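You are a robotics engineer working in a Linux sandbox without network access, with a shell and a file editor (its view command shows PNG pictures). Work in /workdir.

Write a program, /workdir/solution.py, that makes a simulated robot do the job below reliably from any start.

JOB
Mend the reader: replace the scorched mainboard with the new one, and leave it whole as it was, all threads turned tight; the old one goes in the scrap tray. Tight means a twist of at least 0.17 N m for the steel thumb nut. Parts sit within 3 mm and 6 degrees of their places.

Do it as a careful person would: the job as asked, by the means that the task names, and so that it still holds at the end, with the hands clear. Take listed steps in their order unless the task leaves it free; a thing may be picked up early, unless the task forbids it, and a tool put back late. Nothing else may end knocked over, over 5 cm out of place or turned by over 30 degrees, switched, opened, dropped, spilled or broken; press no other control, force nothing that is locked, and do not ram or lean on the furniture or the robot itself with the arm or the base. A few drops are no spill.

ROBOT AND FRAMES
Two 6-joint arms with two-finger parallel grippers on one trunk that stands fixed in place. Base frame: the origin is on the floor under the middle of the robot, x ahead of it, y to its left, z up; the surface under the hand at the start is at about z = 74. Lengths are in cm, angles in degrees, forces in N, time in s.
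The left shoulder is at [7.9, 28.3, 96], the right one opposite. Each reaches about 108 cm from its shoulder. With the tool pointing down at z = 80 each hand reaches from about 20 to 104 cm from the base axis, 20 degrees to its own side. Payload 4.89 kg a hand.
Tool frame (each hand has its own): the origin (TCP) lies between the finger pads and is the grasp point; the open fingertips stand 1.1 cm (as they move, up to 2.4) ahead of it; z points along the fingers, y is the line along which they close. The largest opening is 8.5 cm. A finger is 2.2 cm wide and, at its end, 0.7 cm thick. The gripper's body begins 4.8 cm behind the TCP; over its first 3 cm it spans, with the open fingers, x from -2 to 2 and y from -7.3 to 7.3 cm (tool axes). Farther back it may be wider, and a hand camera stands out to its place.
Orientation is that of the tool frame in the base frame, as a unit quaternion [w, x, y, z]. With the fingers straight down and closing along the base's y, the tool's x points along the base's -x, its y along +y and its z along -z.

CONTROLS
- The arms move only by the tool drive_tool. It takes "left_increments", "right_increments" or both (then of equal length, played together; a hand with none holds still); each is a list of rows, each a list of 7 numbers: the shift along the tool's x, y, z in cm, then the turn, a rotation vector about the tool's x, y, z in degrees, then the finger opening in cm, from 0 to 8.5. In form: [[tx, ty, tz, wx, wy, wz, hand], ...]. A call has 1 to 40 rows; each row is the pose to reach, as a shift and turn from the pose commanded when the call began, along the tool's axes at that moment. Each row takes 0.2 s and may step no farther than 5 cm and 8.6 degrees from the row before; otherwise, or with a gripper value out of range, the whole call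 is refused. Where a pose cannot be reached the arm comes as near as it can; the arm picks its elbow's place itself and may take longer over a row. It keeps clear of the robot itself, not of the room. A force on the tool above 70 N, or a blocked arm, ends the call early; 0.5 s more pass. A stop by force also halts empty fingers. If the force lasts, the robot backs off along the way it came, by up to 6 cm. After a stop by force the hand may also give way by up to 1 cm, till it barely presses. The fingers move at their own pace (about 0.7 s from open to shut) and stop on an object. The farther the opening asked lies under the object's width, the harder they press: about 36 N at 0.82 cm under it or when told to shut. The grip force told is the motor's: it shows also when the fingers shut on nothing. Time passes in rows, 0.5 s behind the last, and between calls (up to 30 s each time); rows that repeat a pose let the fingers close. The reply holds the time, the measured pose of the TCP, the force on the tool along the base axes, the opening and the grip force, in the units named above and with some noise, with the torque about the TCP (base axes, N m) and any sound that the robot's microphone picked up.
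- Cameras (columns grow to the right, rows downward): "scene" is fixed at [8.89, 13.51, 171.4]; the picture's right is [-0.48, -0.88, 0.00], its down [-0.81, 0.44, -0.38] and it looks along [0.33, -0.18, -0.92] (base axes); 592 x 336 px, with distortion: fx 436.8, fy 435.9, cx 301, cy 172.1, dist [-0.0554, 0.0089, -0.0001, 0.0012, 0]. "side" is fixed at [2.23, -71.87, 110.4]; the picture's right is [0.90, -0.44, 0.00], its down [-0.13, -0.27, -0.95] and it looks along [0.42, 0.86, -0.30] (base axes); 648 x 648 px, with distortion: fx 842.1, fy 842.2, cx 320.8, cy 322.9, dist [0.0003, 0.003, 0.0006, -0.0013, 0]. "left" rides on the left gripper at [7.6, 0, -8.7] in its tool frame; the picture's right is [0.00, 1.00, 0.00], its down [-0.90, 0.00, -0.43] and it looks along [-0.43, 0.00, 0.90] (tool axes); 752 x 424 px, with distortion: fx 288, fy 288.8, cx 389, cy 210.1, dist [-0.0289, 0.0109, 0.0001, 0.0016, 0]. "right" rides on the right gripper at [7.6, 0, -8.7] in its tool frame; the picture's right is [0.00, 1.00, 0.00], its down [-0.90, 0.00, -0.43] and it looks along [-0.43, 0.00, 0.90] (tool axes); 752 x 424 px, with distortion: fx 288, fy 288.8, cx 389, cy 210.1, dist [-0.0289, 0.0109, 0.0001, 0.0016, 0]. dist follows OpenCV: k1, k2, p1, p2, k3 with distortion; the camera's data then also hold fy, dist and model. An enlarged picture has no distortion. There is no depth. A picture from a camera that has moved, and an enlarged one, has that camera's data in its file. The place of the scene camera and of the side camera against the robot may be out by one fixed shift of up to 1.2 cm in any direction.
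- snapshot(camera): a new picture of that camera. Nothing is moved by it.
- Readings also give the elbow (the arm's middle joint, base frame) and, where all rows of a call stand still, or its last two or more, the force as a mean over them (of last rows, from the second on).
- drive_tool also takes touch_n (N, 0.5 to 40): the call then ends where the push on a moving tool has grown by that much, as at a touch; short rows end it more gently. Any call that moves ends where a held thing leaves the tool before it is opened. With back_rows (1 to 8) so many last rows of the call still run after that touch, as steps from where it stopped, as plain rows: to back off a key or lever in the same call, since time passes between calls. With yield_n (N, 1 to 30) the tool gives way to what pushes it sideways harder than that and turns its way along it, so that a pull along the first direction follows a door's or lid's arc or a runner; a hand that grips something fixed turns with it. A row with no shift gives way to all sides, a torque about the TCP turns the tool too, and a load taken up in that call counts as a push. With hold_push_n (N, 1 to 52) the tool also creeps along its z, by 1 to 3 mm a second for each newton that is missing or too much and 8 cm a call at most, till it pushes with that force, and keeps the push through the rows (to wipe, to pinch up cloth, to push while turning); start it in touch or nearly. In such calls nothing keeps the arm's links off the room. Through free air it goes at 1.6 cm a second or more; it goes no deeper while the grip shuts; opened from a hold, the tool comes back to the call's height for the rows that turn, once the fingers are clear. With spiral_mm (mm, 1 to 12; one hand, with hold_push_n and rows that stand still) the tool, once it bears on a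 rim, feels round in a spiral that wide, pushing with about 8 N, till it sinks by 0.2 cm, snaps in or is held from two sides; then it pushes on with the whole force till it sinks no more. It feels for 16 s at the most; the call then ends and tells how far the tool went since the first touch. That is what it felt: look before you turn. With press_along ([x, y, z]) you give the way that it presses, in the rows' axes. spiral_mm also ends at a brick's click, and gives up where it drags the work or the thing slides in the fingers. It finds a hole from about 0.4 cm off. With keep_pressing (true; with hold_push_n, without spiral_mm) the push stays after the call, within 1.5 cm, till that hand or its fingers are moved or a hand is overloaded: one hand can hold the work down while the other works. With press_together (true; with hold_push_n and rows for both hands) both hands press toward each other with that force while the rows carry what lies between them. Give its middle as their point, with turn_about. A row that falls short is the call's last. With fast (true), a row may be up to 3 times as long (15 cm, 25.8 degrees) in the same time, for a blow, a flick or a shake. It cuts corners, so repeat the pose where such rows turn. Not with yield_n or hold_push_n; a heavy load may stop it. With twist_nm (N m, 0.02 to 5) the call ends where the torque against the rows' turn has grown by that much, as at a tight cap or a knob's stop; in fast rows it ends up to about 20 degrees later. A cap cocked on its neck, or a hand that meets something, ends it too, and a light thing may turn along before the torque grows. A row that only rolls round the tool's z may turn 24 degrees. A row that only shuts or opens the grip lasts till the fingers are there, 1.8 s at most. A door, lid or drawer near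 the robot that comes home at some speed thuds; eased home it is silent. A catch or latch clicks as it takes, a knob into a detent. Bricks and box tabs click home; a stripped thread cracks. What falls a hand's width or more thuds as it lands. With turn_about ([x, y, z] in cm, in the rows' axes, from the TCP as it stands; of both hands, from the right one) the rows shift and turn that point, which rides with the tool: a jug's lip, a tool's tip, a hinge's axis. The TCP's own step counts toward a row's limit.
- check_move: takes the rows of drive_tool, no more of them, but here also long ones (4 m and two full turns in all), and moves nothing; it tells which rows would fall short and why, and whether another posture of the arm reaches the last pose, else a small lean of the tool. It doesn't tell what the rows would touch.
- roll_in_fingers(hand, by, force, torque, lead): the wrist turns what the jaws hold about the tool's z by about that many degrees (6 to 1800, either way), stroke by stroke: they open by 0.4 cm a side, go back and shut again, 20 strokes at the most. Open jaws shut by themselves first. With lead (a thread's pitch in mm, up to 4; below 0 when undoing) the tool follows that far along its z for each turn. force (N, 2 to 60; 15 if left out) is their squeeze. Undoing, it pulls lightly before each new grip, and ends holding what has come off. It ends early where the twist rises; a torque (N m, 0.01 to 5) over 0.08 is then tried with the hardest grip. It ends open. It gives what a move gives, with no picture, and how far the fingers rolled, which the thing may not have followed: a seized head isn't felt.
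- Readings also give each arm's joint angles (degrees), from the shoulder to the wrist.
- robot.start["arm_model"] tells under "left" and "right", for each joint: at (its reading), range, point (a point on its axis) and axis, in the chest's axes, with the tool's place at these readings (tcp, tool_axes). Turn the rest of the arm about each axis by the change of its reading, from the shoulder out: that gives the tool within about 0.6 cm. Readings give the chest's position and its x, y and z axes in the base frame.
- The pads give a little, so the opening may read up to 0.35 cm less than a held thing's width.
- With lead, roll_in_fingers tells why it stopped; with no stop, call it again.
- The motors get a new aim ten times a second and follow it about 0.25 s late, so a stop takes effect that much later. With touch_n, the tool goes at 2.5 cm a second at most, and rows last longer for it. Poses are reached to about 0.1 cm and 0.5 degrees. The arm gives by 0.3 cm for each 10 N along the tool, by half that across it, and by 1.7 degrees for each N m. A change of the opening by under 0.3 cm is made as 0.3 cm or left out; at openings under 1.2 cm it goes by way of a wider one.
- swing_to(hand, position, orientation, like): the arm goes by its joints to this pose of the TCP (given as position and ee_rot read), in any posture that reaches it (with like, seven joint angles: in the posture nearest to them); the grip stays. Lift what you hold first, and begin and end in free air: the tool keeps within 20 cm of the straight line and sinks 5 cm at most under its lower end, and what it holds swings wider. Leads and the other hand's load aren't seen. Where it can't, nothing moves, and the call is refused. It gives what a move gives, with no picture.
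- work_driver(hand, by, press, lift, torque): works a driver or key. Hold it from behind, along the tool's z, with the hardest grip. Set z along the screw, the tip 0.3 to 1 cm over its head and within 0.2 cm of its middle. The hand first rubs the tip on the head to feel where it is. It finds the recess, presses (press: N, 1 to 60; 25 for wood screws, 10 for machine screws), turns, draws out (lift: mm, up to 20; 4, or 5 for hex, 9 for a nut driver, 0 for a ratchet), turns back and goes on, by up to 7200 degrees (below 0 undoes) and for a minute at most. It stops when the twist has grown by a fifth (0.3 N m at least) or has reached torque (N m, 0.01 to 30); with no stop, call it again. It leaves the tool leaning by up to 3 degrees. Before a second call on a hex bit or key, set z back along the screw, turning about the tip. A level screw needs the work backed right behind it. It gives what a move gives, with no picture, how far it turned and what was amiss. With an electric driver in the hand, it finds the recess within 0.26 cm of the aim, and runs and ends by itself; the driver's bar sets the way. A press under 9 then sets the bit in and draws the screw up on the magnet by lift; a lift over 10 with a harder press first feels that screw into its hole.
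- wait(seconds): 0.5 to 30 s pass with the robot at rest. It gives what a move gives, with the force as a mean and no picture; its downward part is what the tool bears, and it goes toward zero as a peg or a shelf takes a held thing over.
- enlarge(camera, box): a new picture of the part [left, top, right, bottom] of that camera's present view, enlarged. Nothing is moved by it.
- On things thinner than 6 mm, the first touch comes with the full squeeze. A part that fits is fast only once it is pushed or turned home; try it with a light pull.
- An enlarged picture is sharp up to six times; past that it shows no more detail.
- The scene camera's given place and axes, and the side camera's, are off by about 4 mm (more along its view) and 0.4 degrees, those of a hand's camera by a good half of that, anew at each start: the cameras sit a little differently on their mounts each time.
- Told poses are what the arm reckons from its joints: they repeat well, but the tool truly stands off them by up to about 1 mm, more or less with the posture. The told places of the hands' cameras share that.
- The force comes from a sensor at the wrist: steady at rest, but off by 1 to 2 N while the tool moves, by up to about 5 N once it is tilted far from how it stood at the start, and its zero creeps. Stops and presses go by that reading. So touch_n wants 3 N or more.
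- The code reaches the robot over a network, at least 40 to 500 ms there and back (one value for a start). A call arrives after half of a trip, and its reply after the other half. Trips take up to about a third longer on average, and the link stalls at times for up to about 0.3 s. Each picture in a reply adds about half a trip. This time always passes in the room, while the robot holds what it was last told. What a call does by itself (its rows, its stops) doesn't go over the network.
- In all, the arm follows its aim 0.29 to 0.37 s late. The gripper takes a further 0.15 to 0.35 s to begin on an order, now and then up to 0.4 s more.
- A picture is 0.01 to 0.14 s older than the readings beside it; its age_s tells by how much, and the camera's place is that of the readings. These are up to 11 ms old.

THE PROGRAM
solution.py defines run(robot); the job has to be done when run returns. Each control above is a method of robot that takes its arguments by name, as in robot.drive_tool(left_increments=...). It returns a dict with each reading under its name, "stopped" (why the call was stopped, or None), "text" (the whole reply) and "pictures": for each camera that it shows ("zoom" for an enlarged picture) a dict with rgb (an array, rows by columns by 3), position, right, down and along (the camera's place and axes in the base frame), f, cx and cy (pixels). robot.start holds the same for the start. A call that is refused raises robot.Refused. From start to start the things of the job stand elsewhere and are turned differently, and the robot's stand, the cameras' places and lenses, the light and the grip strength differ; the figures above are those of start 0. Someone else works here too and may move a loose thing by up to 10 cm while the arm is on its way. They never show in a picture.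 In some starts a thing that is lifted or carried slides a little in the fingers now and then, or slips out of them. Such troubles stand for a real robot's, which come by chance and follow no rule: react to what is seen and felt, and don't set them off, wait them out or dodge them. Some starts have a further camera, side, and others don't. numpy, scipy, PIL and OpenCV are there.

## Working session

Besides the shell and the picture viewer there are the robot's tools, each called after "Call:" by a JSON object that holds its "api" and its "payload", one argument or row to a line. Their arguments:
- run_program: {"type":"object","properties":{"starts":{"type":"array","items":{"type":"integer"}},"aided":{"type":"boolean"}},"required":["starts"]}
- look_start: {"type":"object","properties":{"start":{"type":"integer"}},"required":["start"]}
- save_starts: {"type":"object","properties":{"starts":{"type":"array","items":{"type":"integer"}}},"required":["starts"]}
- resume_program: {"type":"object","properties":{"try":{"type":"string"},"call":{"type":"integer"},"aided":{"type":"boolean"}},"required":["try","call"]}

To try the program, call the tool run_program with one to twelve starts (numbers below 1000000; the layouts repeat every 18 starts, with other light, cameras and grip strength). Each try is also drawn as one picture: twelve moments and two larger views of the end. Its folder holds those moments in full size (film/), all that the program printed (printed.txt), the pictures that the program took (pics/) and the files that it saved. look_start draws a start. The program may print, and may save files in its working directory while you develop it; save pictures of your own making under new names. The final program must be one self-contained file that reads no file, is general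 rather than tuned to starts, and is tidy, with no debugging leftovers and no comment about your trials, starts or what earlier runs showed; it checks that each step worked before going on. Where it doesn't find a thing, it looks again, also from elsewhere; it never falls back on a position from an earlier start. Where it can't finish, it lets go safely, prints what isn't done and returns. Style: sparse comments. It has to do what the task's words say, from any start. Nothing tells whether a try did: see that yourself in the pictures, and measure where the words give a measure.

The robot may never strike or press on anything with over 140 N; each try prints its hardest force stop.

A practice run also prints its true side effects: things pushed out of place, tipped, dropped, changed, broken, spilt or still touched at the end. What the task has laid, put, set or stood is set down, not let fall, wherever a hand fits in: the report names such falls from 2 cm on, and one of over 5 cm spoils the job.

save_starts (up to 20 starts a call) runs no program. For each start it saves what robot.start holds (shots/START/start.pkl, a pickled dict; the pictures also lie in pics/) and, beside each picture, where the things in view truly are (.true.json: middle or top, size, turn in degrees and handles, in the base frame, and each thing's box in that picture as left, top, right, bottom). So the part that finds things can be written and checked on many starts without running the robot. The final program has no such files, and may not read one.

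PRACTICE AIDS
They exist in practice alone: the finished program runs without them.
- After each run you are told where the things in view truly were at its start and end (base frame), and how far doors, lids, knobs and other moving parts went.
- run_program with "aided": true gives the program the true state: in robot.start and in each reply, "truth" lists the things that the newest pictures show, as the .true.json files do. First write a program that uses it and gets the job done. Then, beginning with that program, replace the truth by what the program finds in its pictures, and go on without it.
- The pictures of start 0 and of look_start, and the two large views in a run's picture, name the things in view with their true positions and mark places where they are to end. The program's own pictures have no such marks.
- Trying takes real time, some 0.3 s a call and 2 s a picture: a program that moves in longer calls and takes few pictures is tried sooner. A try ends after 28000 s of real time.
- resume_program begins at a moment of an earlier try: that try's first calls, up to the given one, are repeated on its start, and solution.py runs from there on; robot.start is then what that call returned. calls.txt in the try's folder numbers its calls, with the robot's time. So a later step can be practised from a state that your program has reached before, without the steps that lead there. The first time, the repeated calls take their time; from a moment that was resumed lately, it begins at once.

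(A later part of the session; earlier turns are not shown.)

```bash
cd /workdir/dev && cat p2_parts.py p3_arm.py
```

```text
# ---------------------------------------------------------------- the parts (origin under the middle)

def within(hx, hy, cx=0.0, cy=0.0):
    return lambda x, y: (abs(x - cx) <= hx) & (abs(y - cy) <= hy)


def band(hx, hy, width):
    return lambda x, y: within(hx + width, hy + width)(x, y) & ~within(hx, hy)(x, y)


def disc(inner, outer):
    return lambda x, y: (np.hypot(x, y) >= inner) & (np.hypot(x, y) <= outer)


def oval(hx, hy, centre, count=28):
    angles = (np.arange(count) + 0.5) * 2 * np.pi / count
    unit = np.stack([np.cos(angles), np.sin(angles)], 1)
    return np.sign(unit) * abs(unit) ** 0.71 * (hx, hy) + centre


class Shape:
    """size: half length, half width and height; face: the height at which its colour patches lie;
    period: the turn after which it looks the same; screens: boxes of it that hide its own edges;
    doubt: the tilt that one picture cannot tell from level."""

    def __init__(self, size, face, edges, patches, period, grain, screens=(), boxes=None, doubt=1.0):
        self.size, self.face, self.edges, self.patches = size, face, edges, patches
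        self.period, self.grain, self.screens, self.doubt = period, grain, screens, doubt
        self.boxes = boxes or [((-size[0], -size[1], 0.0), size)]
        self.corners = np.array([(x, y, z) for x, y in rectangle(*size[:2]) for z in (0.0, face)])
        self.radius = float(np.hypot(*size[:2]))

    def distance(self, pose, points):
        """How far points lie outside the footprint, seen from above."""
        outside = abs(apply(inverse(levelled(pose, 0)), points)[..., :2]) - self.size[:2]
        return np.linalg.norm(np.maximum(outside, 0), axis=-1)


STUDS = (-6.1, 6.1)
STUD_TOP = 5.4
STUD_BOXES = [((x - 0.45, -0.45, 2.7), (x + 0.45, 0.45, STUD_TOP + 0.1)) for x in STUDS]

COVER = Shape(
    (7.5, 5.5, 3.6), 2.0,
    [Edge(rectangle(7.5, 5.5), 2.0, YELLOW, wall=2.0, spacing=0.4),
     Edge(rectangle(2.4, 2.6), 3.39, -YELLOW, wall=1.39)]
    + [ring(r + side * 0.083, 3.63, BRIGHT * side, reach=0.12) for r in (0.556, 1.155, 1.754) for side in (-1, 1)],
    [('yellow', 0.55, band(4.4, 3.4, 1.8)), ('yellow', -0.3, within(2, 2)), ('dark', 0.15, within(2, 2)),
     ('yellow', -0.4, band(7.7, 5.7, 1.2)), ('mat', 0.3, band(7.9, 5.9, 1.0))],
    180, 0.3, [((-2.3, -2.5, 2.0), (2.3, 2.5, 3.3))],
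    [((-7.6, -5.6, -0.1), (7.6, 5.6, 2.1)), ((-2.4, -2.6, 2.0), (2.4, 2.6, 3.6))])

HOUSING = Shape(
    (7.5, 5.5, STUD_TOP), 2.0,
    [Edge(rectangle(7.5, 5.5), 1.92, WARM, wall=None),
     Edge(rectangle(7.1, 5.1), 1.97, -BRIGHT, reach=0.3, spacing=0.5, trim=0.4)],
    [('grey', 0.55, band(6.0, 4.0, 1.3)), ('mat', -0.4, within(7.3, 5.3)), ('mat', 0.45, band(7.8, 5.8, 1.2))],
    180, 0.3, STUD_BOXES)

BAR = Shape(
    (6.9, 1.3, 0.8), 0.8,
    [Edge(rectangle(6.9, 1.3), 0.8, BRIGHT, wall=None, spacing=0.2)]
    + [ring(0.37, 0.8, -BRIGHT, (x, 0), 16, reach=0.3) for x in STUDS],
    [('white', 1.0, within(6.7, 1.1)), ('white', -0.8, band(7.1, 1.6, 1.0))],
    180, 0.2)

SPEAKER = (-2.71, -0.86)
BOARD = Shape(
    (4.2, 2.8, 1.05), 0.4,
    [Edge(side, 0.39, GREEN, closed=False, trim=0.0, spacing=0.15)
     for side in ([(3.9, 2.81), (0.6, 2.81)], [(4.21, -2.5), (4.21, 2.5)],
                  [(-3.7, -2.81), (3.9, -2.81)], [(-4.21, 0.7), (-4.21, -2.3)])]
    + [Edge(oval(0.835, 1.335, SPEAKER), 0.92, BRIGHT, trim=0.0, spacing=9.0, reach=0.9)],
    [('green', 0.6, lambda x, y: within(2.4, 2.6, 1.7)(x, y) & ~within(2.2, 1.9, 0.9)(x, y)),
     ('green', 0.15, within(0.6, 1.1, *SPEAKER)), ('green', -0.5, band(4.4, 3.0, 0.8)),
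     ('green', -0.15, within(1.4, 0.6, -2.7, 2.1)),
     ('dark', 0.3, lambda x, y: within(1.25, 1.8, *SPEAKER)(x, y) & ~within(0.85, 1.3, *SPEAKER)(x, y))],
    360, 0.2, [((-3.9, -2.5, 0.4), (-1.5, 0.8, 0.85)), ((-1.0, 1.45, 0.4), (0.2, 2.8, 1.05))])

NUT = Shape(
    (1.2, 1.2, 1.5), 1.5,
    [ring(1.2, 1.39, STEEL, count=48)],
    [('grey', 1.0, disc(0.45, 1.1)), ('grey', -0.8, disc(1.45, 2.0))],
    1, 0.12, doubt=6.0)

TRAY = Shape(
    (8.0, 5.75, 2.6), 2.6,
    [Edge(rectangle(7.93, 5.68), 2.6, RED, wall=None, trim=1.2)],
    [('red', 1.0, band(5.5, 3.6, 1.9)), ('red', -0.8, band(8.3, 6.0, 1.2))],
    180, 0.3)


def is_scorched(view, pose):
    classes = view.classes_at(apply(pose, plane_grid((1.0, 0.0), (1.2, 1.2), 0.15, 0.4)))
    return classes['green'].sum() < 0.3 * classes['seen'].sum()


# The leaflet leans on a stand; its origin is the middle of its foot, y points to the back.
SHEET = frame(rot=turn([63.0, 0, 0]))
SHEET_HALF, SHEET_HIGH, STAND_DEEP = 21.0, 29.7, 19.5


def find_leaflet(views):
    """The pose at which paper lies inside the sheet's outline and the mat just outside it."""
    across, upward = np.linspace(-20, 20, 21), np.linspace(1.5, 20, 10)

    def border(margin):
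        return [(u, -margin, 0) for u in across] + [(s * (SHEET_HALF + margin), v, 0) for s in (-1, 1) for v in upward]

    probes = []
    for view in views:
        classes = colour_classes(cv2.GaussianBlur(view.rgb, (0, 0), 1.0))
        paper = np.minimum(classes['grey'] + classes['yellow'] + classes['dark'], 1) - 2 * classes['mat']
        probes += [(view, paper, border(-0.7) + border(-2.5)), (view, classes['mat'], border(0.7) + border(2.5)),
                   (view, 2 * classes['yellow'], [(u, v, 0) for u in across for v in (3, 6, 9)])]

    def best_of(centre, half, step, yaws):
        places = plane_grid(centre, half, step, TABLE).reshape(-1, 1, 3)
        scores = np.zeros((len(yaws), len(places)))
        for row, yaw in zip(scores, yaws):
            for view, layer, points in probes:
                pixels = view.project(places + apply(frame(yaw=yaw) @ SHEET, points)).astype(np.float32)
                row += cv2.remap(layer, pixels[..., 0], pixels[..., 1], cv2.INTER_LINEAR).mean(1)
        i, j = np.unravel_index(scores.argmax(), scores.shape)
        return frame(places[j, 0], yaws[i])

    pose = best_of((78, 0), (42, 42), 2.0, np.arange(-150, -29, 6.0))
    return best_of(pose[:2, 3], 3.0, 0.3, heading(pose) + np.arange(-6, 6.1, 1.0))


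def leaflet_distance(leaflet, points):
    local = apply(inverse(leaflet), points)
    before = apply(inverse(SHEET), local)[:, 2]
    outside = np.stack([abs(local[:, 0]) - SHEET_HALF, before, local[:, 1] - STAND_DEEP], 1)
    above = local[:, 2] - SHEET_HIGH * SHEET[2, 1]
    return np.maximum(np.linalg.norm(np.maximum(outside, 0), axis=1) + np.minimum(outside.max(1), 0), above)


# ---------------------------------------------------------------- the arms

DOWN = np.diag([-1.0, 1.0, -1.0])
CAMERA = frame((7.6, 0, -8.7), rot=turn([0, -25.5, 0]) @ turn(UP * 90))
UPPER_ARM, FOREARM, WRIST_LINK, WRIST_OFFSET, HAND_LENGTH = 42.5, 39.2, 10.0, 13.4, 24.2
REACH = 81.2
WRIST_RANGE = 165.0
CARRY = TABLE + 6.3
FENCE, WALL = -51.0, 58.0
GIVE = 0.038  # cm for each newton along the tool


def fingertip(gap):
    """How far the fingertips stand ahead of the TCP."""
    return float(np.interp(gap, [2.4, 4, 5.6, 7, 8.5], [2.42, 2.28, 2.01, 1.67, 1.15]))


def hand_boxes(gap):
    end, half = fingertip(gap), gap / 2
    boxes = [((-3.8, -4.5, -20), (3.8, 4.5, -5.9))]
    for x, inner, outer, back, front in ((1.25, half - 0.05, half + 1.6, end - 4, end + 0.08),
                                         (2.0, half + 0.1, half + 2.8, -6, end - 3.6),
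                                         (2.0, half / 2 + 0.3, 7.5, -7, end - 5.2)):
        boxes += [((-x, inner, back), (x, outer, front)), ((-x, -outer, back), (x, -inner, front))]
    return boxes


def pointing_down(yaw, lean=0.0):
    return turn(UP * yaw) @ DOWN @ turn([0, lean, 0])


def tool_yaw(pose):
    return float(np.degrees(np.arctan2(-pose[0, 1], pose[1, 1])))


class Arm:
    def __init__(self, robot, side):
        self.robot, self.side = robot, side
        self.sign = 1 if side == 'left' else -1
        self.shoulder = np.array([6.0, 42.0 * self.sign, 96.0])
        self.rest_at = (40.0, 40.0, 102.0) if side == 'left' else (42.0, -27.0, 102.0)
        picture = robot.start['pictures'][side]
        self.gain = white_balance(picture['rgb'])
        self.lens = View(picture, self.gain)
        self.mount, self.calibrated = np.zeros(6), False
        self.leaflet = None
        self.load, self.hold = None, None
        self.read(robot.start)
        self.opening = self.free_opening = min(self.gap, 8.5)

    def read(self, reply):
        w, x, y, z = reply[self.side + '_ee_rot']
        self.pose = frame(reply[self.side + '_position'], rot=Rotation.from_quat([x, y, z, w]).as_matrix())
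        self.gap = reply[self.side + '_finger_gap']
        self.squeeze = reply[self.side + '_grasp_force']
        self.push, self.twist = reply[self.side + '_force'][2], reply[self.side + '_torque'][2]

    def links(self, pose):
        """The bearing of the arm's plane, the wrist's middle and the forearm's end."""
        wrist = pose[:3, 3] - HAND_LENGTH * pose[:3, 2]
        x, y, _ = wrist - self.shoulder
        bearing = np.arctan2(y, x) + self.sign * np.arcsin(min(WRIST_OFFSET / np.hypot(x, y), 1))
        normal = np.array([-np.sin(bearing), np.cos(bearing), 0])
        link = np.cross(pose[:3, 2], normal)
        end = wrist - WRIST_LINK * link / np.linalg.norm(link) + self.sign * WRIST_OFFSET * normal
        return float(np.degrees(bearing)), wrist, end

    def stretch(self, pose):
        return float(np.linalg.norm(self.links(pose)[2] - self.shoulder))

    def wrist_angle(self, pose):
        return wrap(tool_yaw(pose) - self.links(pose)[0])

    def with_wrist_at(self, pose, angle):
        return frame(pose[:3, 3], rot=turn(UP * (angle - self.wrist_angle(pose))) @ pose[:3, :3])

    def pulled_in(self, pose):
        inward = (self.shoulder - pose[:3, 3]) * [1, 1, 0]
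        while self.stretch(pose) > REACH:
            pose = shifted(pose, 0.3 * inward / np.linalg.norm(inward))
        return pose

    def room(self, pose):
        """The least gap between the arm, with its load, and the leaflet, the fence or the wall."""
        _, wrist, end = self.links(pose)
        balls = np.array([(0, -4.5, 0.5, 1.3), (0, 4.5, 0.5, 1.3), (0, -5.1, -4.5, 2.2), (0, 5.1, -4.5, 2.2),
                          (0, 0, -7, 4.2), (0, 0, -13, 4.2), (0, 0, -19, 4.2), (7.9, 0, -10, 3.2)])
        points = [apply(pose, balls[:, :3]), [wrist, (wrist + end) / 2, end, end + 0.15 * (self.shoulder - end)]]
        if self.load:
            points.append(apply(pose @ self.hold, self.load.shape.corners))
        points = np.vstack(points)
        radii = np.concatenate([balls[:, 3], [5.5, 5.5, 4.5, 4.5], np.zeros(len(points) - len(balls) - 4)])
        gaps = np.min([leaflet_distance(self.leaflet, points), points[:, 1] - FENCE, WALL - points[:, 1]], 0)
        return float((gaps - radii).min())

    def lifted(self, pose):
        """The pose, raised till fingers and load pass over all that lies on the table."""
        points = [(x, y, 2.42) for x in (-1.1, 1.1) for y in (-3, 3)]
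        if self.load:
            points += list(apply(self.hold, self.load.shape.corners))
        return raised(pose, max(0.0, CARRY - apply(pose, points)[:, 2].min()))

    def grips(self, part):
        return self.squeeze > 5 and abs(self.gap - part.grip.width) < 0.45

    def let_go(self):
        part, self.load = self.load, None
        part.pose, part.holder = self.pose @ self.hold, None

    def drive(self, rows, **options):
        """Play the rows; tell whether a touch or twist that was asked for ended them."""
        try:
            reply = self.robot.drive_tool(**{self.side + '_increments': rows}, **options)
        except self.robot.Refused as refusal:
            raise Trouble(f'a move was refused: {refusal}')
        self.read(reply)
        if self.load and not self.grips(self.load):
            part = self.load
            self.let_go()
            part.pose = levelled(part.pose, TABLE)
            raise Trouble(f'the {part.name} slipped from the fingers')
        if reply['stopped'] and not options:
            raise Trouble(f'the {self.side} arm was stopped')
        if 'hold_push_n' in options and self.push > 2:
            self.follow([raised(self.pose, GIVE * self.push)])
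        return bool(reply['stopped'])

    def follow(self, poses, **options):
        while poses:
            rows = []
            for pose in poses[:40]:
                step = inverse(self.pose) @ pose
                turned = rotvec(step[:3, :3])
                if np.linalg.norm(turned) > 165:
                    break
                rows.append([*step[:3, 3].tolist(), *turned.tolist(), self.opening])
            if self.drive(rows, **options):
                return True
            poses = poses[len(rows):]
            if poses and np.linalg.norm(poses[0][:3, 3] - self.pose[:3, 3]) > 4.9:
                raise Trouble(f'the {self.side} arm fell short')
        return False

    def course(self, start, goal, step=None):
        """Poses along a straight line, rolling the way the wrist allows; eased unless a step is given."""
        roll = self.wrist_angle(goal) - self.wrist_angle(start) + self.links(goal)[0] - self.links(start)[0]
        lean = rotvec(turn(-UP * roll) @ goal[:3, :3] @ start[:3, :3].T)
        shift = goal[:3, 3] - start[:3, 3]
        rows = max(np.linalg.norm(shift) / (step or 2.7), (abs(roll) + np.linalg.norm(lean)) / 5.2)
        times = np.linspace(0, 1, int(np.ceil(rows)) + 2)[1:]
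        if step is None:
            times = times * times * (3 - 2 * times)
        return [frame(start[:3, 3] + t * shift, rot=turn(UP * roll * t) @ turn(lean * t) @ start[:3, :3]) for t in times]

    def travel(self, goal):
        """Rise clear, and go to the goal or to over it, round the front of the leaflet if need be."""
        start, goal = self.lifted(self.pose), self.pulled_in(self.lifted(goal))
        wanted = min(3.0, self.room(start), self.room(goal)) - 0.2
        best, best_room = None, -np.inf
        for before in (None, 5, 9, 13, 17):
            stops = [self.pose, self.pulled_in(start), goal]
            if before:
                backs = [max(0, before + (inverse(self.leaflet) @ pose)[1, 3]) for pose in stops[1:]]
                stops[2:2] = [self.pulled_in(shifted(pose, -back * self.leaflet[:3, 1])) for pose, back in zip(stops[1:], backs)]
            path = [pose for a, b in zip(stops, stops[1:]) if not np.allclose(a, b) for pose in self.course(a, b)]
            room = min(self.room(pose) for pose in path + [goal])
            if room > best_room:
                best, best_room = path, room
            if room >= wanted:
                break
        if best_room < min(0.0, self.room(self.pose)) - 0.5:
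            raise Trouble(f'the {self.side} arm has no free way')
        self.follow(best + [goal])
        if np.linalg.norm(goal[:3, 3] - self.pose[:3, 3]) > 1.0:
            raise Trouble(f'the {self.side} arm fell short')

    def align(self, goal):
        for _ in range(2):
            error = inverse(self.pose) @ goal
            if np.linalg.norm(error[:3, 3]) < 0.05 and np.linalg.norm(rotvec(error[:3, :3])) < 0.3:
                break
            self.follow(self.course(self.pose, goal, 0.6))

    def feel(self, goal, step, force):
        """Go slowly toward the goal; tell whether something was met."""
        return self.follow(self.course(self.pose, goal, step), touch_n=force)

    def press_options(self, force):
        return {'hold_push_n': force, 'press_along': (-UP @ self.pose[:3, :3]).tolist()}

    def set_fingers(self, opening):
        self.opening = opening
        self.drive([[0, 0, 0, 0, 0, 0, opening]])

    def roll(self, angle, step, advance=0.0, **options):
        """Turn about the tool's axis, clockwise from above, going ahead by the advance."""
        count = min(40, max(1, int(np.ceil(abs(angle) / step))))
        rows = [[0, 0, advance * k / count, 0, 0, angle * k / count, self.opening] for k in range(1, count + 1)]
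        return self.drive(rows, **options)

    def rest(self):
        pose = frame(self.rest_at, rot=DOWN)
        if not self.load and np.linalg.norm(self.pose[:3, 3] - self.rest_at) > 2:
            self.travel(pose)

    def viewpoint(self, shape, pose, rot):
        """A tool pose from which a part is seen whole, clear of the fingers and the load."""
        middle = apply(pose, UP * shape.face)
        tool = frame(middle + UP * (0 if self.load else 8), rot=rot)
        tool = self.lifted(tool)
        camera = tool @ CAMERA
        ray = camera[:3, :3] @ [0, -0.64, 1]
        near = camera[:3, 3] + ray * (middle[2] - camera[2, 3]) / ray[2]
        ahead = np.cross(rot[:, 1], -UP)
        extent = max(5.4, ((apply(pose, shape.corners) - middle) @ ahead).max())
        return shifted(tool, middle + extent * ahead - near)

    def look(self, points=None, at_load=False):
        """A picture of the hand's camera, enlarged about the points if there are any."""
        if points is None:
            picture = self.robot.snapshot(camera=self.side)['pictures'][self.side]
            self.gain = white_balance(picture['rgb'], self.gain)
        else:
            size = self.lens.size
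            pixels = np.clip(self.lens.project(points, self.pose @ CAMERA), 0, size)
            low, high = pixels.min(0) - 22, pixels.max(0) + 22
            half = size * np.clip(((high - low) / size).max(), 0.22, 0.98) / 2
            middle = np.clip((low + high) / 2, half, size - half)
            box = [int(v) for v in (*(middle - half), *(middle + half))]
            picture = self.robot.enlarge(camera=self.side, box=box)['pictures']['zoom']
        view = View(picture, self.gain, self.mount)
        view.tool = view.told @ inverse(CAMERA)
        view.screens = [(view.tool, hand_boxes(self.gap))]
        if self.load and not at_load:
            view.screens.append((view.tool @ self.hold, self.load.shape.boxes))
        return view
```

```bash
cd /workdir/dev && sed -n 1,480p p4_job.py
```

```text
# ---------------------------------------------------------------- the job

NUT_SEAT, THREAD_TOP, PITCH = 4.0, 4.6, 0.1
TRAY_FLOOR, REST_HEIGHT = 0.4, 1.4
STROKE = 160.0
TIGHT = 0.25
ATTEMPTS = 7


class Grip:
    """tip and lowest: heights of the fingertips' middle and lower corner over the part's underside;
    across: the tool's yaw to the part's; spare and bite: the opening beyond and under its width;
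    play: how far the part may be found out of place in the fingers."""

    def __init__(self, width, tip, lowest, across=0, shifts=(0.0,), spare=1.2, bite=0.85,
                 yaws=(0, 180), leans=(0, 8, -8, 16, -16, 24, -24), play=(2, 0.15, 1, 0.7, 12, 1.5)):
        self.width, self.open, self.shut, self.play = width, width + spare, width - bite, play
        self.holds = []
        for yaw in yaws:
            for lean in leans:
                for shift in shifts:
                    rot = pointing_down(across + yaw, lean)
                    point = np.array([shift, 0, max(tip, lowest + 1.1 * abs(rot[2, 0]))])
                    cost = abs(lean) / 8 + max(0, -lean) / 16 + 0.3 * abs(shift - shifts[0])
                    self.holds.append((inverse(frame(point - fingertip(width) * rot[:, 2], rot=rot)), cost))


COVER_GRIP = Grip(4.8, 2.3, 2.2, across=90, spare=1.5, play=(0.15, 2, 1, 12, 0.7, 1.5))
BAR_GRIP = Grip(2.6, 0.15, 0.1, shifts=(0.0, 2.2, -2.2, 4.2, -4.2))
BOARD_GRIP = Grip(5.6, -0.3, -0.8, shifts=(0.6,), bite=0.45)
NUT_GRIP = Grip(2.38, 0.5, 0.15, spare=1.1, yaws=range(0, 360, 45), leans=(0, 12, 24), play=(2, 2, 1, 1e-3, 1e-3, 1e-3))
NUT_TCP = 0.5 + fingertip(2.38)


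class Thing:
    """seat: where it goes in the housing; mount: where it sits there now, if it does."""

    def __init__(self, name, shape, grip=None, side='left', seat=None, mount=None):
        self.name, self.shape, self.grip, self.side = name, shape, grip, side
        self.seat, self.mount = seat, mount
        self.pose, self.spot, self.holder = None, None, None
        self.failed_holds = []


class Job:
    def __init__(self, robot):
        self.robot = robot
        self.arms = [Arm(robot, 'left'), Arm(robot, 'right')]
        self.housing = Thing('housing', HOUSING)
        self.tray = Thing('scrap tray', TRAY)
        self.cover = Thing('cover', COVER, COVER_GRIP, seat=frame(UP * 2.0), mount=frame(UP * 2.0))
        self.bar = Thing('clamp bar', BAR, BAR_GRIP, seat=frame(UP * 2.7), mount=frame(UP * 2.7))
        self.old = Thing('scorched board', BOARD, BOARD_GRIP, 'right', mount=frame(UP * 1.6))
        self.new = Thing('new board', BOARD, BOARD_GRIP, 'right', seat=frame(UP * 1.6))
        self.nuts = [Thing(f'{name} thumb nut', NUT, NUT_GRIP, seat=frame((x, 0, THREAD_TOP)), mount=frame((x, 0, NUT_SEAT)))
                     for name, x in zip(('first', 'second'), STUDS)]
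        self.things = [self.housing, self.tray, self.cover, self.bar, self.old, self.new, *self.nuts]
        self.leaflet = None
        self.cells = plane_grid((68, 12), (44, 48), 1.0, TABLE)
        self.free = np.zeros(self.cells.shape[:2], bool)

    # ------------------------------------------------------------ finding things

    def overview(self, picture=None):
        if picture is None:
            picture = self.robot.snapshot(camera='scene')['pictures']['scene']
        return View(picture, white_balance(picture['rgb']))

    def screened(self, view):
        view.screens.append((self.leaflet @ SHEET, [((-SHEET_HALF - 1, -1, -1), (SHEET_HALF + 1, SHEET_HIGH + 1, 0.1))]))
        return view

    def place_leaflet(self, views):
        self.leaflet = find_leaflet(views)
        for arm in self.arms:
            arm.leaflet = self.leaflet

    def note_free_table(self, view):
        classes = view.classes_at(self.cells)
        seen = cv2.erode(classes['seen'], np.ones((3, 3), np.uint8)) > 0
        self.free = np.where(seen, classes['mat'] > 0.5, self.free)

    def survey(self):
        scenes = [self.overview(self.robot.start['pictures']['scene'])]
        self.place_leaflet(scenes)
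        for arm in self.arms:
            arm.rest()
        scenes.append(self.overview())
        hands = [arm.look() for arm in self.arms]
        self.place_leaflet(scenes + hands)
        for view in scenes[1:] + hands:
            self.note_free_table(view)
        for view in scenes:
            self.screened(view)
        for thing, height in ((self.cover, 2.0), (self.tray, 0.0), (self.new, REST_HEIGHT)):
            places = [place for view in scenes for place in search(view, thing.shape, (68, 0), (44, 42), TABLE + height, 1)]
            thing.pose = max(places, key=lambda place: place[1])[0]
        self.place_reader(self.cover.pose)

    def place_reader(self, pose):
        self.housing.pose = levelled(pose, TABLE)
        for thing in self.things:
            if thing.mount is not None:
                thing.pose = self.housing.pose @ thing.mount

    def measure(self, arm, thing, guess):
        """The thing's pose from an enlarged picture, or None if it is not about where it was guessed."""
        view = arm.look(apply(guess, thing.shape.corners * [1.1, 1.1, 1]))
        for reach in (0.3, 0.9, 1.5):
            level, level_share = refine([view], thing.shape, levelled(guess, guess[2, 3]), LEVEL, reach)
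            loose, loose_share = refine([view], thing.shape, level if tilt(guess) < 2 else guess, LOOSE,
                                        0.3 if level_share > 0.5 else reach)
            if max(level_share, loose_share) > 0.6:
                break
        else:
            return None
        if thing.shape is BOARD and is_scorched(view, loose) != (thing is self.old):
            return None
        same = abs(loose[2, 3] - level[2, 3]) < 0.2 and tilt(loose) < thing.shape.doubt + 0.5
        if level_share > 0.6 and (same or level_share > loose_share):
            return level
        return levelled(loose, loose[2, 3]) if tilt(loose) < thing.shape.doubt else loose

    def wider_views(self, arm):
        home = arm.pose
        yield arm.look(), 14
        for way in ((0, 0), (-10, 0), (0, 12), (0, -12), (10, 0)):
            pose = arm.pulled_in(shifted(home, (*way, 0 if arm.load else 12)))
            if arm.room(pose) > 2:
                arm.travel(pose)
                yield arm.look(), 26
            if way == (0, 0):
                yield self.overview(), 30
        arm.rest()
        yield self.overview(), 44

    def guesses(self, arm, thing):
        last = thing.pose
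        yield last
        heights = {TABLE} if thing.grip is None else {TABLE, TABLE + 2.0, TABLE + 4.0}
        twins = [other.pose for other in self.things if other.shape is thing.shape and other is not thing]
        tried = []
        for view, radius in self.wider_views(arm):
            self.screened(view)
            places = [place for z in heights for place in search(view, thing.shape, last[:3, 3], radius, z)]
            places = [(pose, score - apart(pose, last) / 200) for pose, score in places if score > 0.35
                      and all(apart(pose, twin) > 2 for twin in twins) and leaflet_distance(self.leaflet, [pose[:3, 3]]) > 2]
            for pose, _ in sorted(places, key=lambda place: -place[1])[:2]:
                turns = np.round(wrap(heading(last) - heading(pose)) / thing.shape.period)
                pose = pose @ frame(yaw=turns * thing.shape.period)
                if sum(apart(pose, earlier) < 2 for earlier in tried) < 2:
                    tried.append(pose)
                    yield pose

    def find(self, arm, thing, rot):
        """Look at the thing where it was last seen, and failing that farther and farther around."""
        last = thing.pose
        for guess in self.guesses(arm, thing):
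            turned = turn(UP * (heading(guess) - heading(last))) @ rot
            if not self.go_and_see(arm, thing.shape, guess, turned):
                continue
            pose = self.measure(arm, thing, guess)
            if pose is not None:
                thing.pose = pose
                return
        raise Trouble(f'the {thing.name} was not found')

    def go_and_see(self, arm, shape, pose, rot):
        for back, yaw in product((0, 3, 7), (0, 25, -25, 90, -90, 180)):
            viewpoint = arm.viewpoint(shape, pose, turn(UP * yaw) @ rot)
            viewpoint = arm.pulled_in(shifted(viewpoint, -back * self.leaflet[:3, 1]))
            if arm.room(viewpoint) > 1.5 and abs(arm.wrist_angle(viewpoint)) < WRIST_RANGE:
                arm.travel(viewpoint)
                return True
        return False

    def calibrate(self, arm, thing):
        views = []
        for wrist, aside, higher in ((90, 0, 0), (0, 4, 0), (0, -4, 7), (-90, 0, 0)):
            rot = arm.with_wrist_at(frame(thing.pose[:3, 3], rot=DOWN), wrist)[:3, :3]
            if self.go_and_see(arm, thing.shape, shifted(thing.pose, rot[:, 1] * aside + UP * higher), rot):
                views.append(arm.look(apply(thing.pose, thing.shape.corners * [1.1, 1.1, 1])))
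        height = 0.0 if thing.seat is None else thing.seat[2, 3]
        mount, pose, share = fit_mount(views, thing.shape, levelled(thing.pose, TABLE + height))
        if len(views) < 3 or share < 0.55:
            raise Trouble(f'the {arm.side} camera could not be checked against the {thing.name}')
        arm.mount, arm.calibrated, thing.pose = mount, True, pose

    def find_reader(self, arm, rot):
        outside = self.housing if self.cover.mount is None else self.cover
        self.find(arm, outside, rot)
        if not arm.calibrated:
            self.calibrate(arm, outside)
        pose = outside.pose
        if outside is self.cover and abs(pose[2, 3] - TABLE - self.cover.seat[2, 3]) > 1.5:
            self.cover.mount = None
            return
        self.place_reader(pose)
        outside.pose = pose

    def orient_boards(self, arm):
        """The yellow key in the housing tells which way round the boards go."""
        view = arm.look(apply(self.housing.pose, HOUSING.corners))
        key = plane_grid((-2.8, 1.7), (0.6, 0.3), 0.15, 2.6)
        yaw = max((0, 180), key=lambda a: view.classes_at(apply(self.housing.pose @ frame(yaw=a), key))['yellow'].mean())
        self.new.seat = self.old.mount = frame(UP * self.new.seat[2, 3], yaw)
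        self.place_reader(self.housing.pose)

    def locate(self, arm, part, rot):
        if not arm.calibrated or part.mount is not None:
            self.find_reader(arm, rot)
        if part.mount is not None:
            if part is self.cover:
                return
            if part is self.old:
                self.orient_boards(arm)
            pose = self.measure(arm, part, part.pose)
            if pose is not None:
                part.pose = pose
                return
        self.find(arm, part, rot)
        if part.mount is not None and apart(part.pose, self.housing.pose @ part.mount) > 1.0:
            part.mount = None

    def gauge(self, arm):
        """Measure how the load lies in the fingers."""
        part = arm.load
        view = arm.look(apply(arm.pose @ arm.hold, part.shape.corners * [1.15, 1.15, 1]), at_load=True)
        for reach in (0.3, 0.9, 1.5):
            pose, share = refine([view], part.shape, view.tool @ arm.hold, part.grip.play, reach)
            if share > 0.6:
                arm.hold = inverse(view.tool) @ pose
                return
        raise Trouble(f'the {part.name} could not be made out in the fingers')

    # ------------------------------------------------------------ choosing grips and places

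    def in_tray(self, pose):
        return TRAY.distance(self.tray.pose, pose[:3, 3]) == 0

    def over_floor(self, tool, part, pose):
        """The tool pose, raised if the fingertips would stand in the table or the tray."""
        lowest = apply(tool, [(x, 0, fingertip(part.grip.width)) for x in (-1.1, 1.1)])[:, 2].min()
        return raised(tool, max(0.0, TABLE + TRAY_FLOOR * self.in_tray(pose) + 0.08 - lowest))

    def neighbours(self, part):
        return [other for other in self.things if other is not part and not other.holder and other.mount is None]

    def crowding(self, part, tool):
        """How far the open fingers would be in the way of things beside the part."""
        tips = apply(tool, [(x, side * (part.grip.open / 2 + y), 2.0)
                            for x in (-1.1, 0, 1.1) for y in (0, 0.75, 1.5) for side in (-1, 1)])
        return sum(np.maximum(0.5 - other.shape.distance(other.pose, tips), 0).mean() * 6
                   for other in self.neighbours(part)
                   if other.shape.distance(other.pose, part.pose[:3, 3]) > 0
                   and other.pose[2, 3] + other.shape.size[2] > tips[:, 2].min())

    def strain(self, arm, pose, hold):
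        """What speaks against holding a part in this pose and lifting it from there."""
        tool = pose @ inverse(hold)
        high = raised(tool, CARRY + 0.5 - pose[2, 3])
        return (10 * max(0, arm.stretch(high) - REACH + 0.1) + 2 * max(0, 3 - min(arm.room(tool), arm.room(high)))
                + max(0, abs(arm.wrist_angle(tool)) - WRIST_RANGE + 10))

    def best_goal(self, arm, part, hold, goals, start):
        """The least awkward of the goals for this hold, and its cost."""
        if part.shape is NUT:
            goals = [goal @ frame(yaw=yaw) for goal in goals for yaw in range(0, 360, 30)]
        costs = [self.strain(arm, goal, hold) + abs(arm.wrist_angle(goal @ inverse(hold)) - arm.wrist_angle(start)) / 200
                 for goal in goals]
        return goals[int(np.argmin(costs))], min(costs)

    def choose(self, part, goals, arms):
        best = None
        for arm in arms:
            for index, (hold, cost) in enumerate(part.grip.holds):
                tool = self.over_floor(part.pose @ inverse(hold), part, part.pose)
                if part.shape is NUT and part.mount is not None and tilt(hold) > 1:
                    continue
                cost += 2.5 * (arm.side != part.side) + 4 * part.failed_holds.count(index)
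                cost += self.strain(arm, part.pose, hold) + abs(arm.wrist_angle(tool) - arm.wrist_angle(arm.pose)) / 300
                if best is None or cost < best[0]:
                    cost += 10 * self.crowding(part, tool)
                    cost += self.best_goal(arm, part, hold, goals, tool)[1] if goals else 0
                if best is None or cost < best[0]:
                    best = cost, arm, index, tool
        return best[1:]

    def elbow_room(self, part):
        """For each cell of the table, the room round the part if it lay there, turned as it is now."""
        edge = cv2.distanceTransform(np.pad(self.free, 1).astype(np.uint8), cv2.DIST_L2, 5)[1:-1, 1:-1]
        room = np.where(edge < 3, 0, edge + 5)
        for other in self.neighbours(part):
            room = np.minimum(room, other.shape.distance(other.pose, self.cells))
        for other in self.things:
            if other is not part and other.spot is not None:
                room = np.minimum(room, other.shape.distance(other.spot, self.cells))
        around = plane_grid((0, 0), int(part.shape.radius) + 1, 1.0, 0)
        footprint = part.shape.distance(frame(yaw=heading(part.pose)), around) < 0.5
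        return cv2.erode(room.astype(np.float32), footprint.astype(np.uint8))

    def reserve_spot(self, part):
        arm = part.holder or self.choose(part, [], self.arms)[0]
        hold = arm.hold if part.holder else part.grip.holds[0][0]
        room = self.elbow_room(part)
        way = self.cells - self.housing.pose[:3, 3]
        merit = np.minimum(room, 9) - 0.1 * np.linalg.norm(way, axis=-1) - 2.5 * (way[..., 1] * arm.sign < 0)
        merit -= 0.6 * np.maximum(self.cells[..., 1] - WALL + 27, 0)
        merit -= 0.4 * np.maximum(np.linalg.norm(self.cells - arm.shoulder, axis=-1) - REACH - 3, 0)
        behind = apply(inverse(self.leaflet), self.cells)[..., 1] > 4
        merit[(room < 2) | behind | (self.cells[..., 0] < 30) | (self.cells[..., 1] < -28)] = -np.inf
        for index in np.argsort(-merit, axis=None)[:np.isfinite(merit).sum()]:
            spot = frame(self.cells.reshape(-1, 3)[index], heading(part.pose))
            tools = [raised(spot, 2) @ frame(yaw=yaw) @ inverse(hold) for yaw in (0, 180)]
            if 30 < arm.stretch(tools[0]) < REACH - 4 and min(arm.room(tool) for tool in tools) > 5:
                part.spot = spot
                return
        raise Trouble(f'there is no free place for the {part.name}')

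    def parking_pose(self, arm):
        part = arm.load
        part.pose = arm.pose @ arm.hold
        for _ in range(2):
            if part.spot is None:
                self.reserve_spot(part)
            goals = [part.spot @ frame(yaw=yaw) for yaw in (0, 25, -25)]
            goal, cost = self.best_goal(arm, part, arm.hold, goals[:1], arm.pose)
            if cost > 1:
                goal, cost = self.best_goal(arm, part, arm.hold, goals, arm.pose)
            if cost < 3:
                break
            part.spot = None
        return goal

    # ------------------------------------------------------------ taking and laying down

    def look_at(self, part, goals):
        arm, _, tool = self.choose(part, goals(), self.arms)
        for other in self.arms:
            if other is not arm:
                other.rest()
        arm.opening = arm.free_opening = part.grip.open
        self.locate(arm, part, tool[:3, :3])
        return arm

    def reach_round(self, arm, part, goals):
        """Bring the open fingers down round the part, with a last look just above it."""
        _, index, tool = self.choose(part, goals(), [arm])
        hold = part.grip.holds[index][0]
        if arm.stretch(tool) > REACH + 0.3:
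            raise Trouble(f'the {part.name} is out of reach')
        height = part.shape.size[2] + 3.2 - (tool[2, 3] - part.pose[2, 3])
        arm.travel(raised(tool, height))
        blocked = arm.pose[2, 3] > tool[2, 3] + height + 0.3 and arm.feel(raised(tool, height), 0.45, 5)
        if not blocked:
            pose = self.measure(arm, part, part.pose)
            if pose is None or apart(pose, part.pose) > 1.0:
                raise Trouble(f'the {part.name} is no longer where it was')
            if part.shape is NUT:
                pose = frame(pose[:3, 3], heading(part.pose))
            part.pose = pose
            tool = self.over_floor(pose @ inverse(hold), part, pose)
            arm.align(raised(tool, height))
            blocked = arm.feel(tool, 0.25, 5) and arm.pose[2, 3] > tool[2, 3] + 0.2
        if blocked:
            part.failed_holds.append(index)
            raise Trouble(f'the fingers met something on the way to the {part.name}')

    def pick(self, arm, part, goals):
        self.reach_round(arm, part, goals)
        if part.shape is NUT and part.mount is not None:
            self.unscrew(arm, part)
        else:
            arm.set_fingers(part.grip.shut)
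            if not arm.grips(part):
                raise Trouble(f'the fingers did not get hold of the {part.name}')
        mount, part.mount, part.holder = part.mount, None, arm
        arm.load, arm.hold = part, inverse(arm.pose) @ part.pose
        try:
            if arm.feel(arm.lifted(arm.pose), 0.4, 7):
                arm.let_go()
                raise Trouble(f'the {part.name} did not come away')
        finally:
            if not part.holder and mount is not None:
                part.mount, part.pose = mount, self.housing.pose @ mount

    def release(self, arm, opening):
        arm.let_go()
        arm.set_fingers(opening)
        arm.travel(arm.pose)

    def set_down(self, arm, goal):
        part = arm.load
        tool = self.over_floor(goal @ inverse(arm.hold), part, goal)
        arm.travel(tool)
        if arm.feel(raised(tool, 0.7), 0.35, 5) or not arm.feel(raised(tool, -0.9), 0.12, 4):
            self.free &= part.shape.distance(goal, self.cells) > 0
            part.spot = None
            raise Trouble(f'the {part.name} did not meet a level place')
        self.release(arm, part.grip.open)
        part.pose = goal

    def park(self, part):
        def put(arm):
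            goal = self.parking_pose(arm)
            self.go_and_see(arm, part.shape, goal, (goal @ inverse(arm.hold))[:3, :3])
            self.gauge(arm)
            self.note_free_table(arm.look())
            if not self.free[part.shape.distance(goal, self.cells) < 1.0].all():
                part.spot = None
                raise Trouble(f'the place for the {part.name} is not free')
            self.set_down(arm, goal)
            return True

        def done():
            room = min(other.shape.distance(other.pose, apply(part.pose, part.shape.corners)).min()
                       for other in self.neighbours(part))
            return part.mount is None and part.pose[2, 3] < TABLE + 0.3 and room > 4

        self.transfer(part, list, put, done)
        part.spot = None

    def scrap(self, part):
        def goals():
            return [levelled(self.tray.pose, TABLE + TRAY_FLOOR) @ frame(yaw=yaw) for yaw in (90, -90)]

        def put(arm):
            goal, _ = self.best_goal(arm, part, arm.hold, goals(), arm.pose)
            self.find(arm, self.tray, (goal @ inverse(arm.hold))[:3, :3])
            self.gauge(arm)
            self.set_down(arm, self.best_goal(arm, part, arm.hold, goals(), arm.pose)[0])

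        def done():
            inside = abs(apply(inverse(self.tray.pose) @ part.pose, BOARD.corners)) < (7.6, 5.4, 1.5)
            return part.mount is None and inside.all()

        self.transfer(part, goals, put, done)

    def fit(self, part):
        def goals():
            return [self.housing.pose @ part.seat]

        def tool_at_seat(arm):
            return self.best_goal(arm, part, arm.hold, goals(), arm.pose)[0] @ inverse(arm.hold)

        def put(arm):
            self.find_reader(arm, tool_at_seat(arm)[:3, :3])
            self.gauge(arm)
            self.insert(arm, tool_at_seat(arm))

        def done():
            off = inverse(goals()[0]) @ part.pose
            if part.shape is NUT:
                return apart(off, np.eye(4)) < 0.3 and abs(off[2, 3]) < 0.3 and tilt(off) < 8
            return (apart(off, np.eye(4)) < 0.25 and abs(off[2, 3]) < 0.2
                    and tilt(off) < 1.6 and abs(heading(off)) < 4)

        self.transfer(part, goals, put, done)

    def insert(self, arm, tool):
        part = arm.load
        if arm.stretch(arm.lifted(tool)) > REACH + 0.3:
            raise Trouble(f'the reader is out of reach with the {part.name}')
        arm.travel(tool)
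        arm.align(arm.lifted(tool))
        arm.feel(raised(tool, -0.3), 0.15, 5)
        for radius in (0.08, 0.16, 0.26):
            if arm.pose[2, 3] > tool[2, 3] + 0.26:
                self.wiggle(arm, radius)
        if arm.pose[2, 3] > tool[2, 3] + 0.3:
            raise Trouble(f'the {part.name} did not go down into its place')
        self.release(arm, part.grip.open)
        part.mount, part.pose = part.seat, self.housing.pose @ part.seat

    def wiggle(self, arm, radius):
        level = levelled(frame(arm.pose[:3, 3]), arm.pose[2, 3])
        angles = np.linspace(0, 4 * np.pi, 25)[1:]
        size = np.minimum(np.sin(angles / 4) * 2, 1)
```

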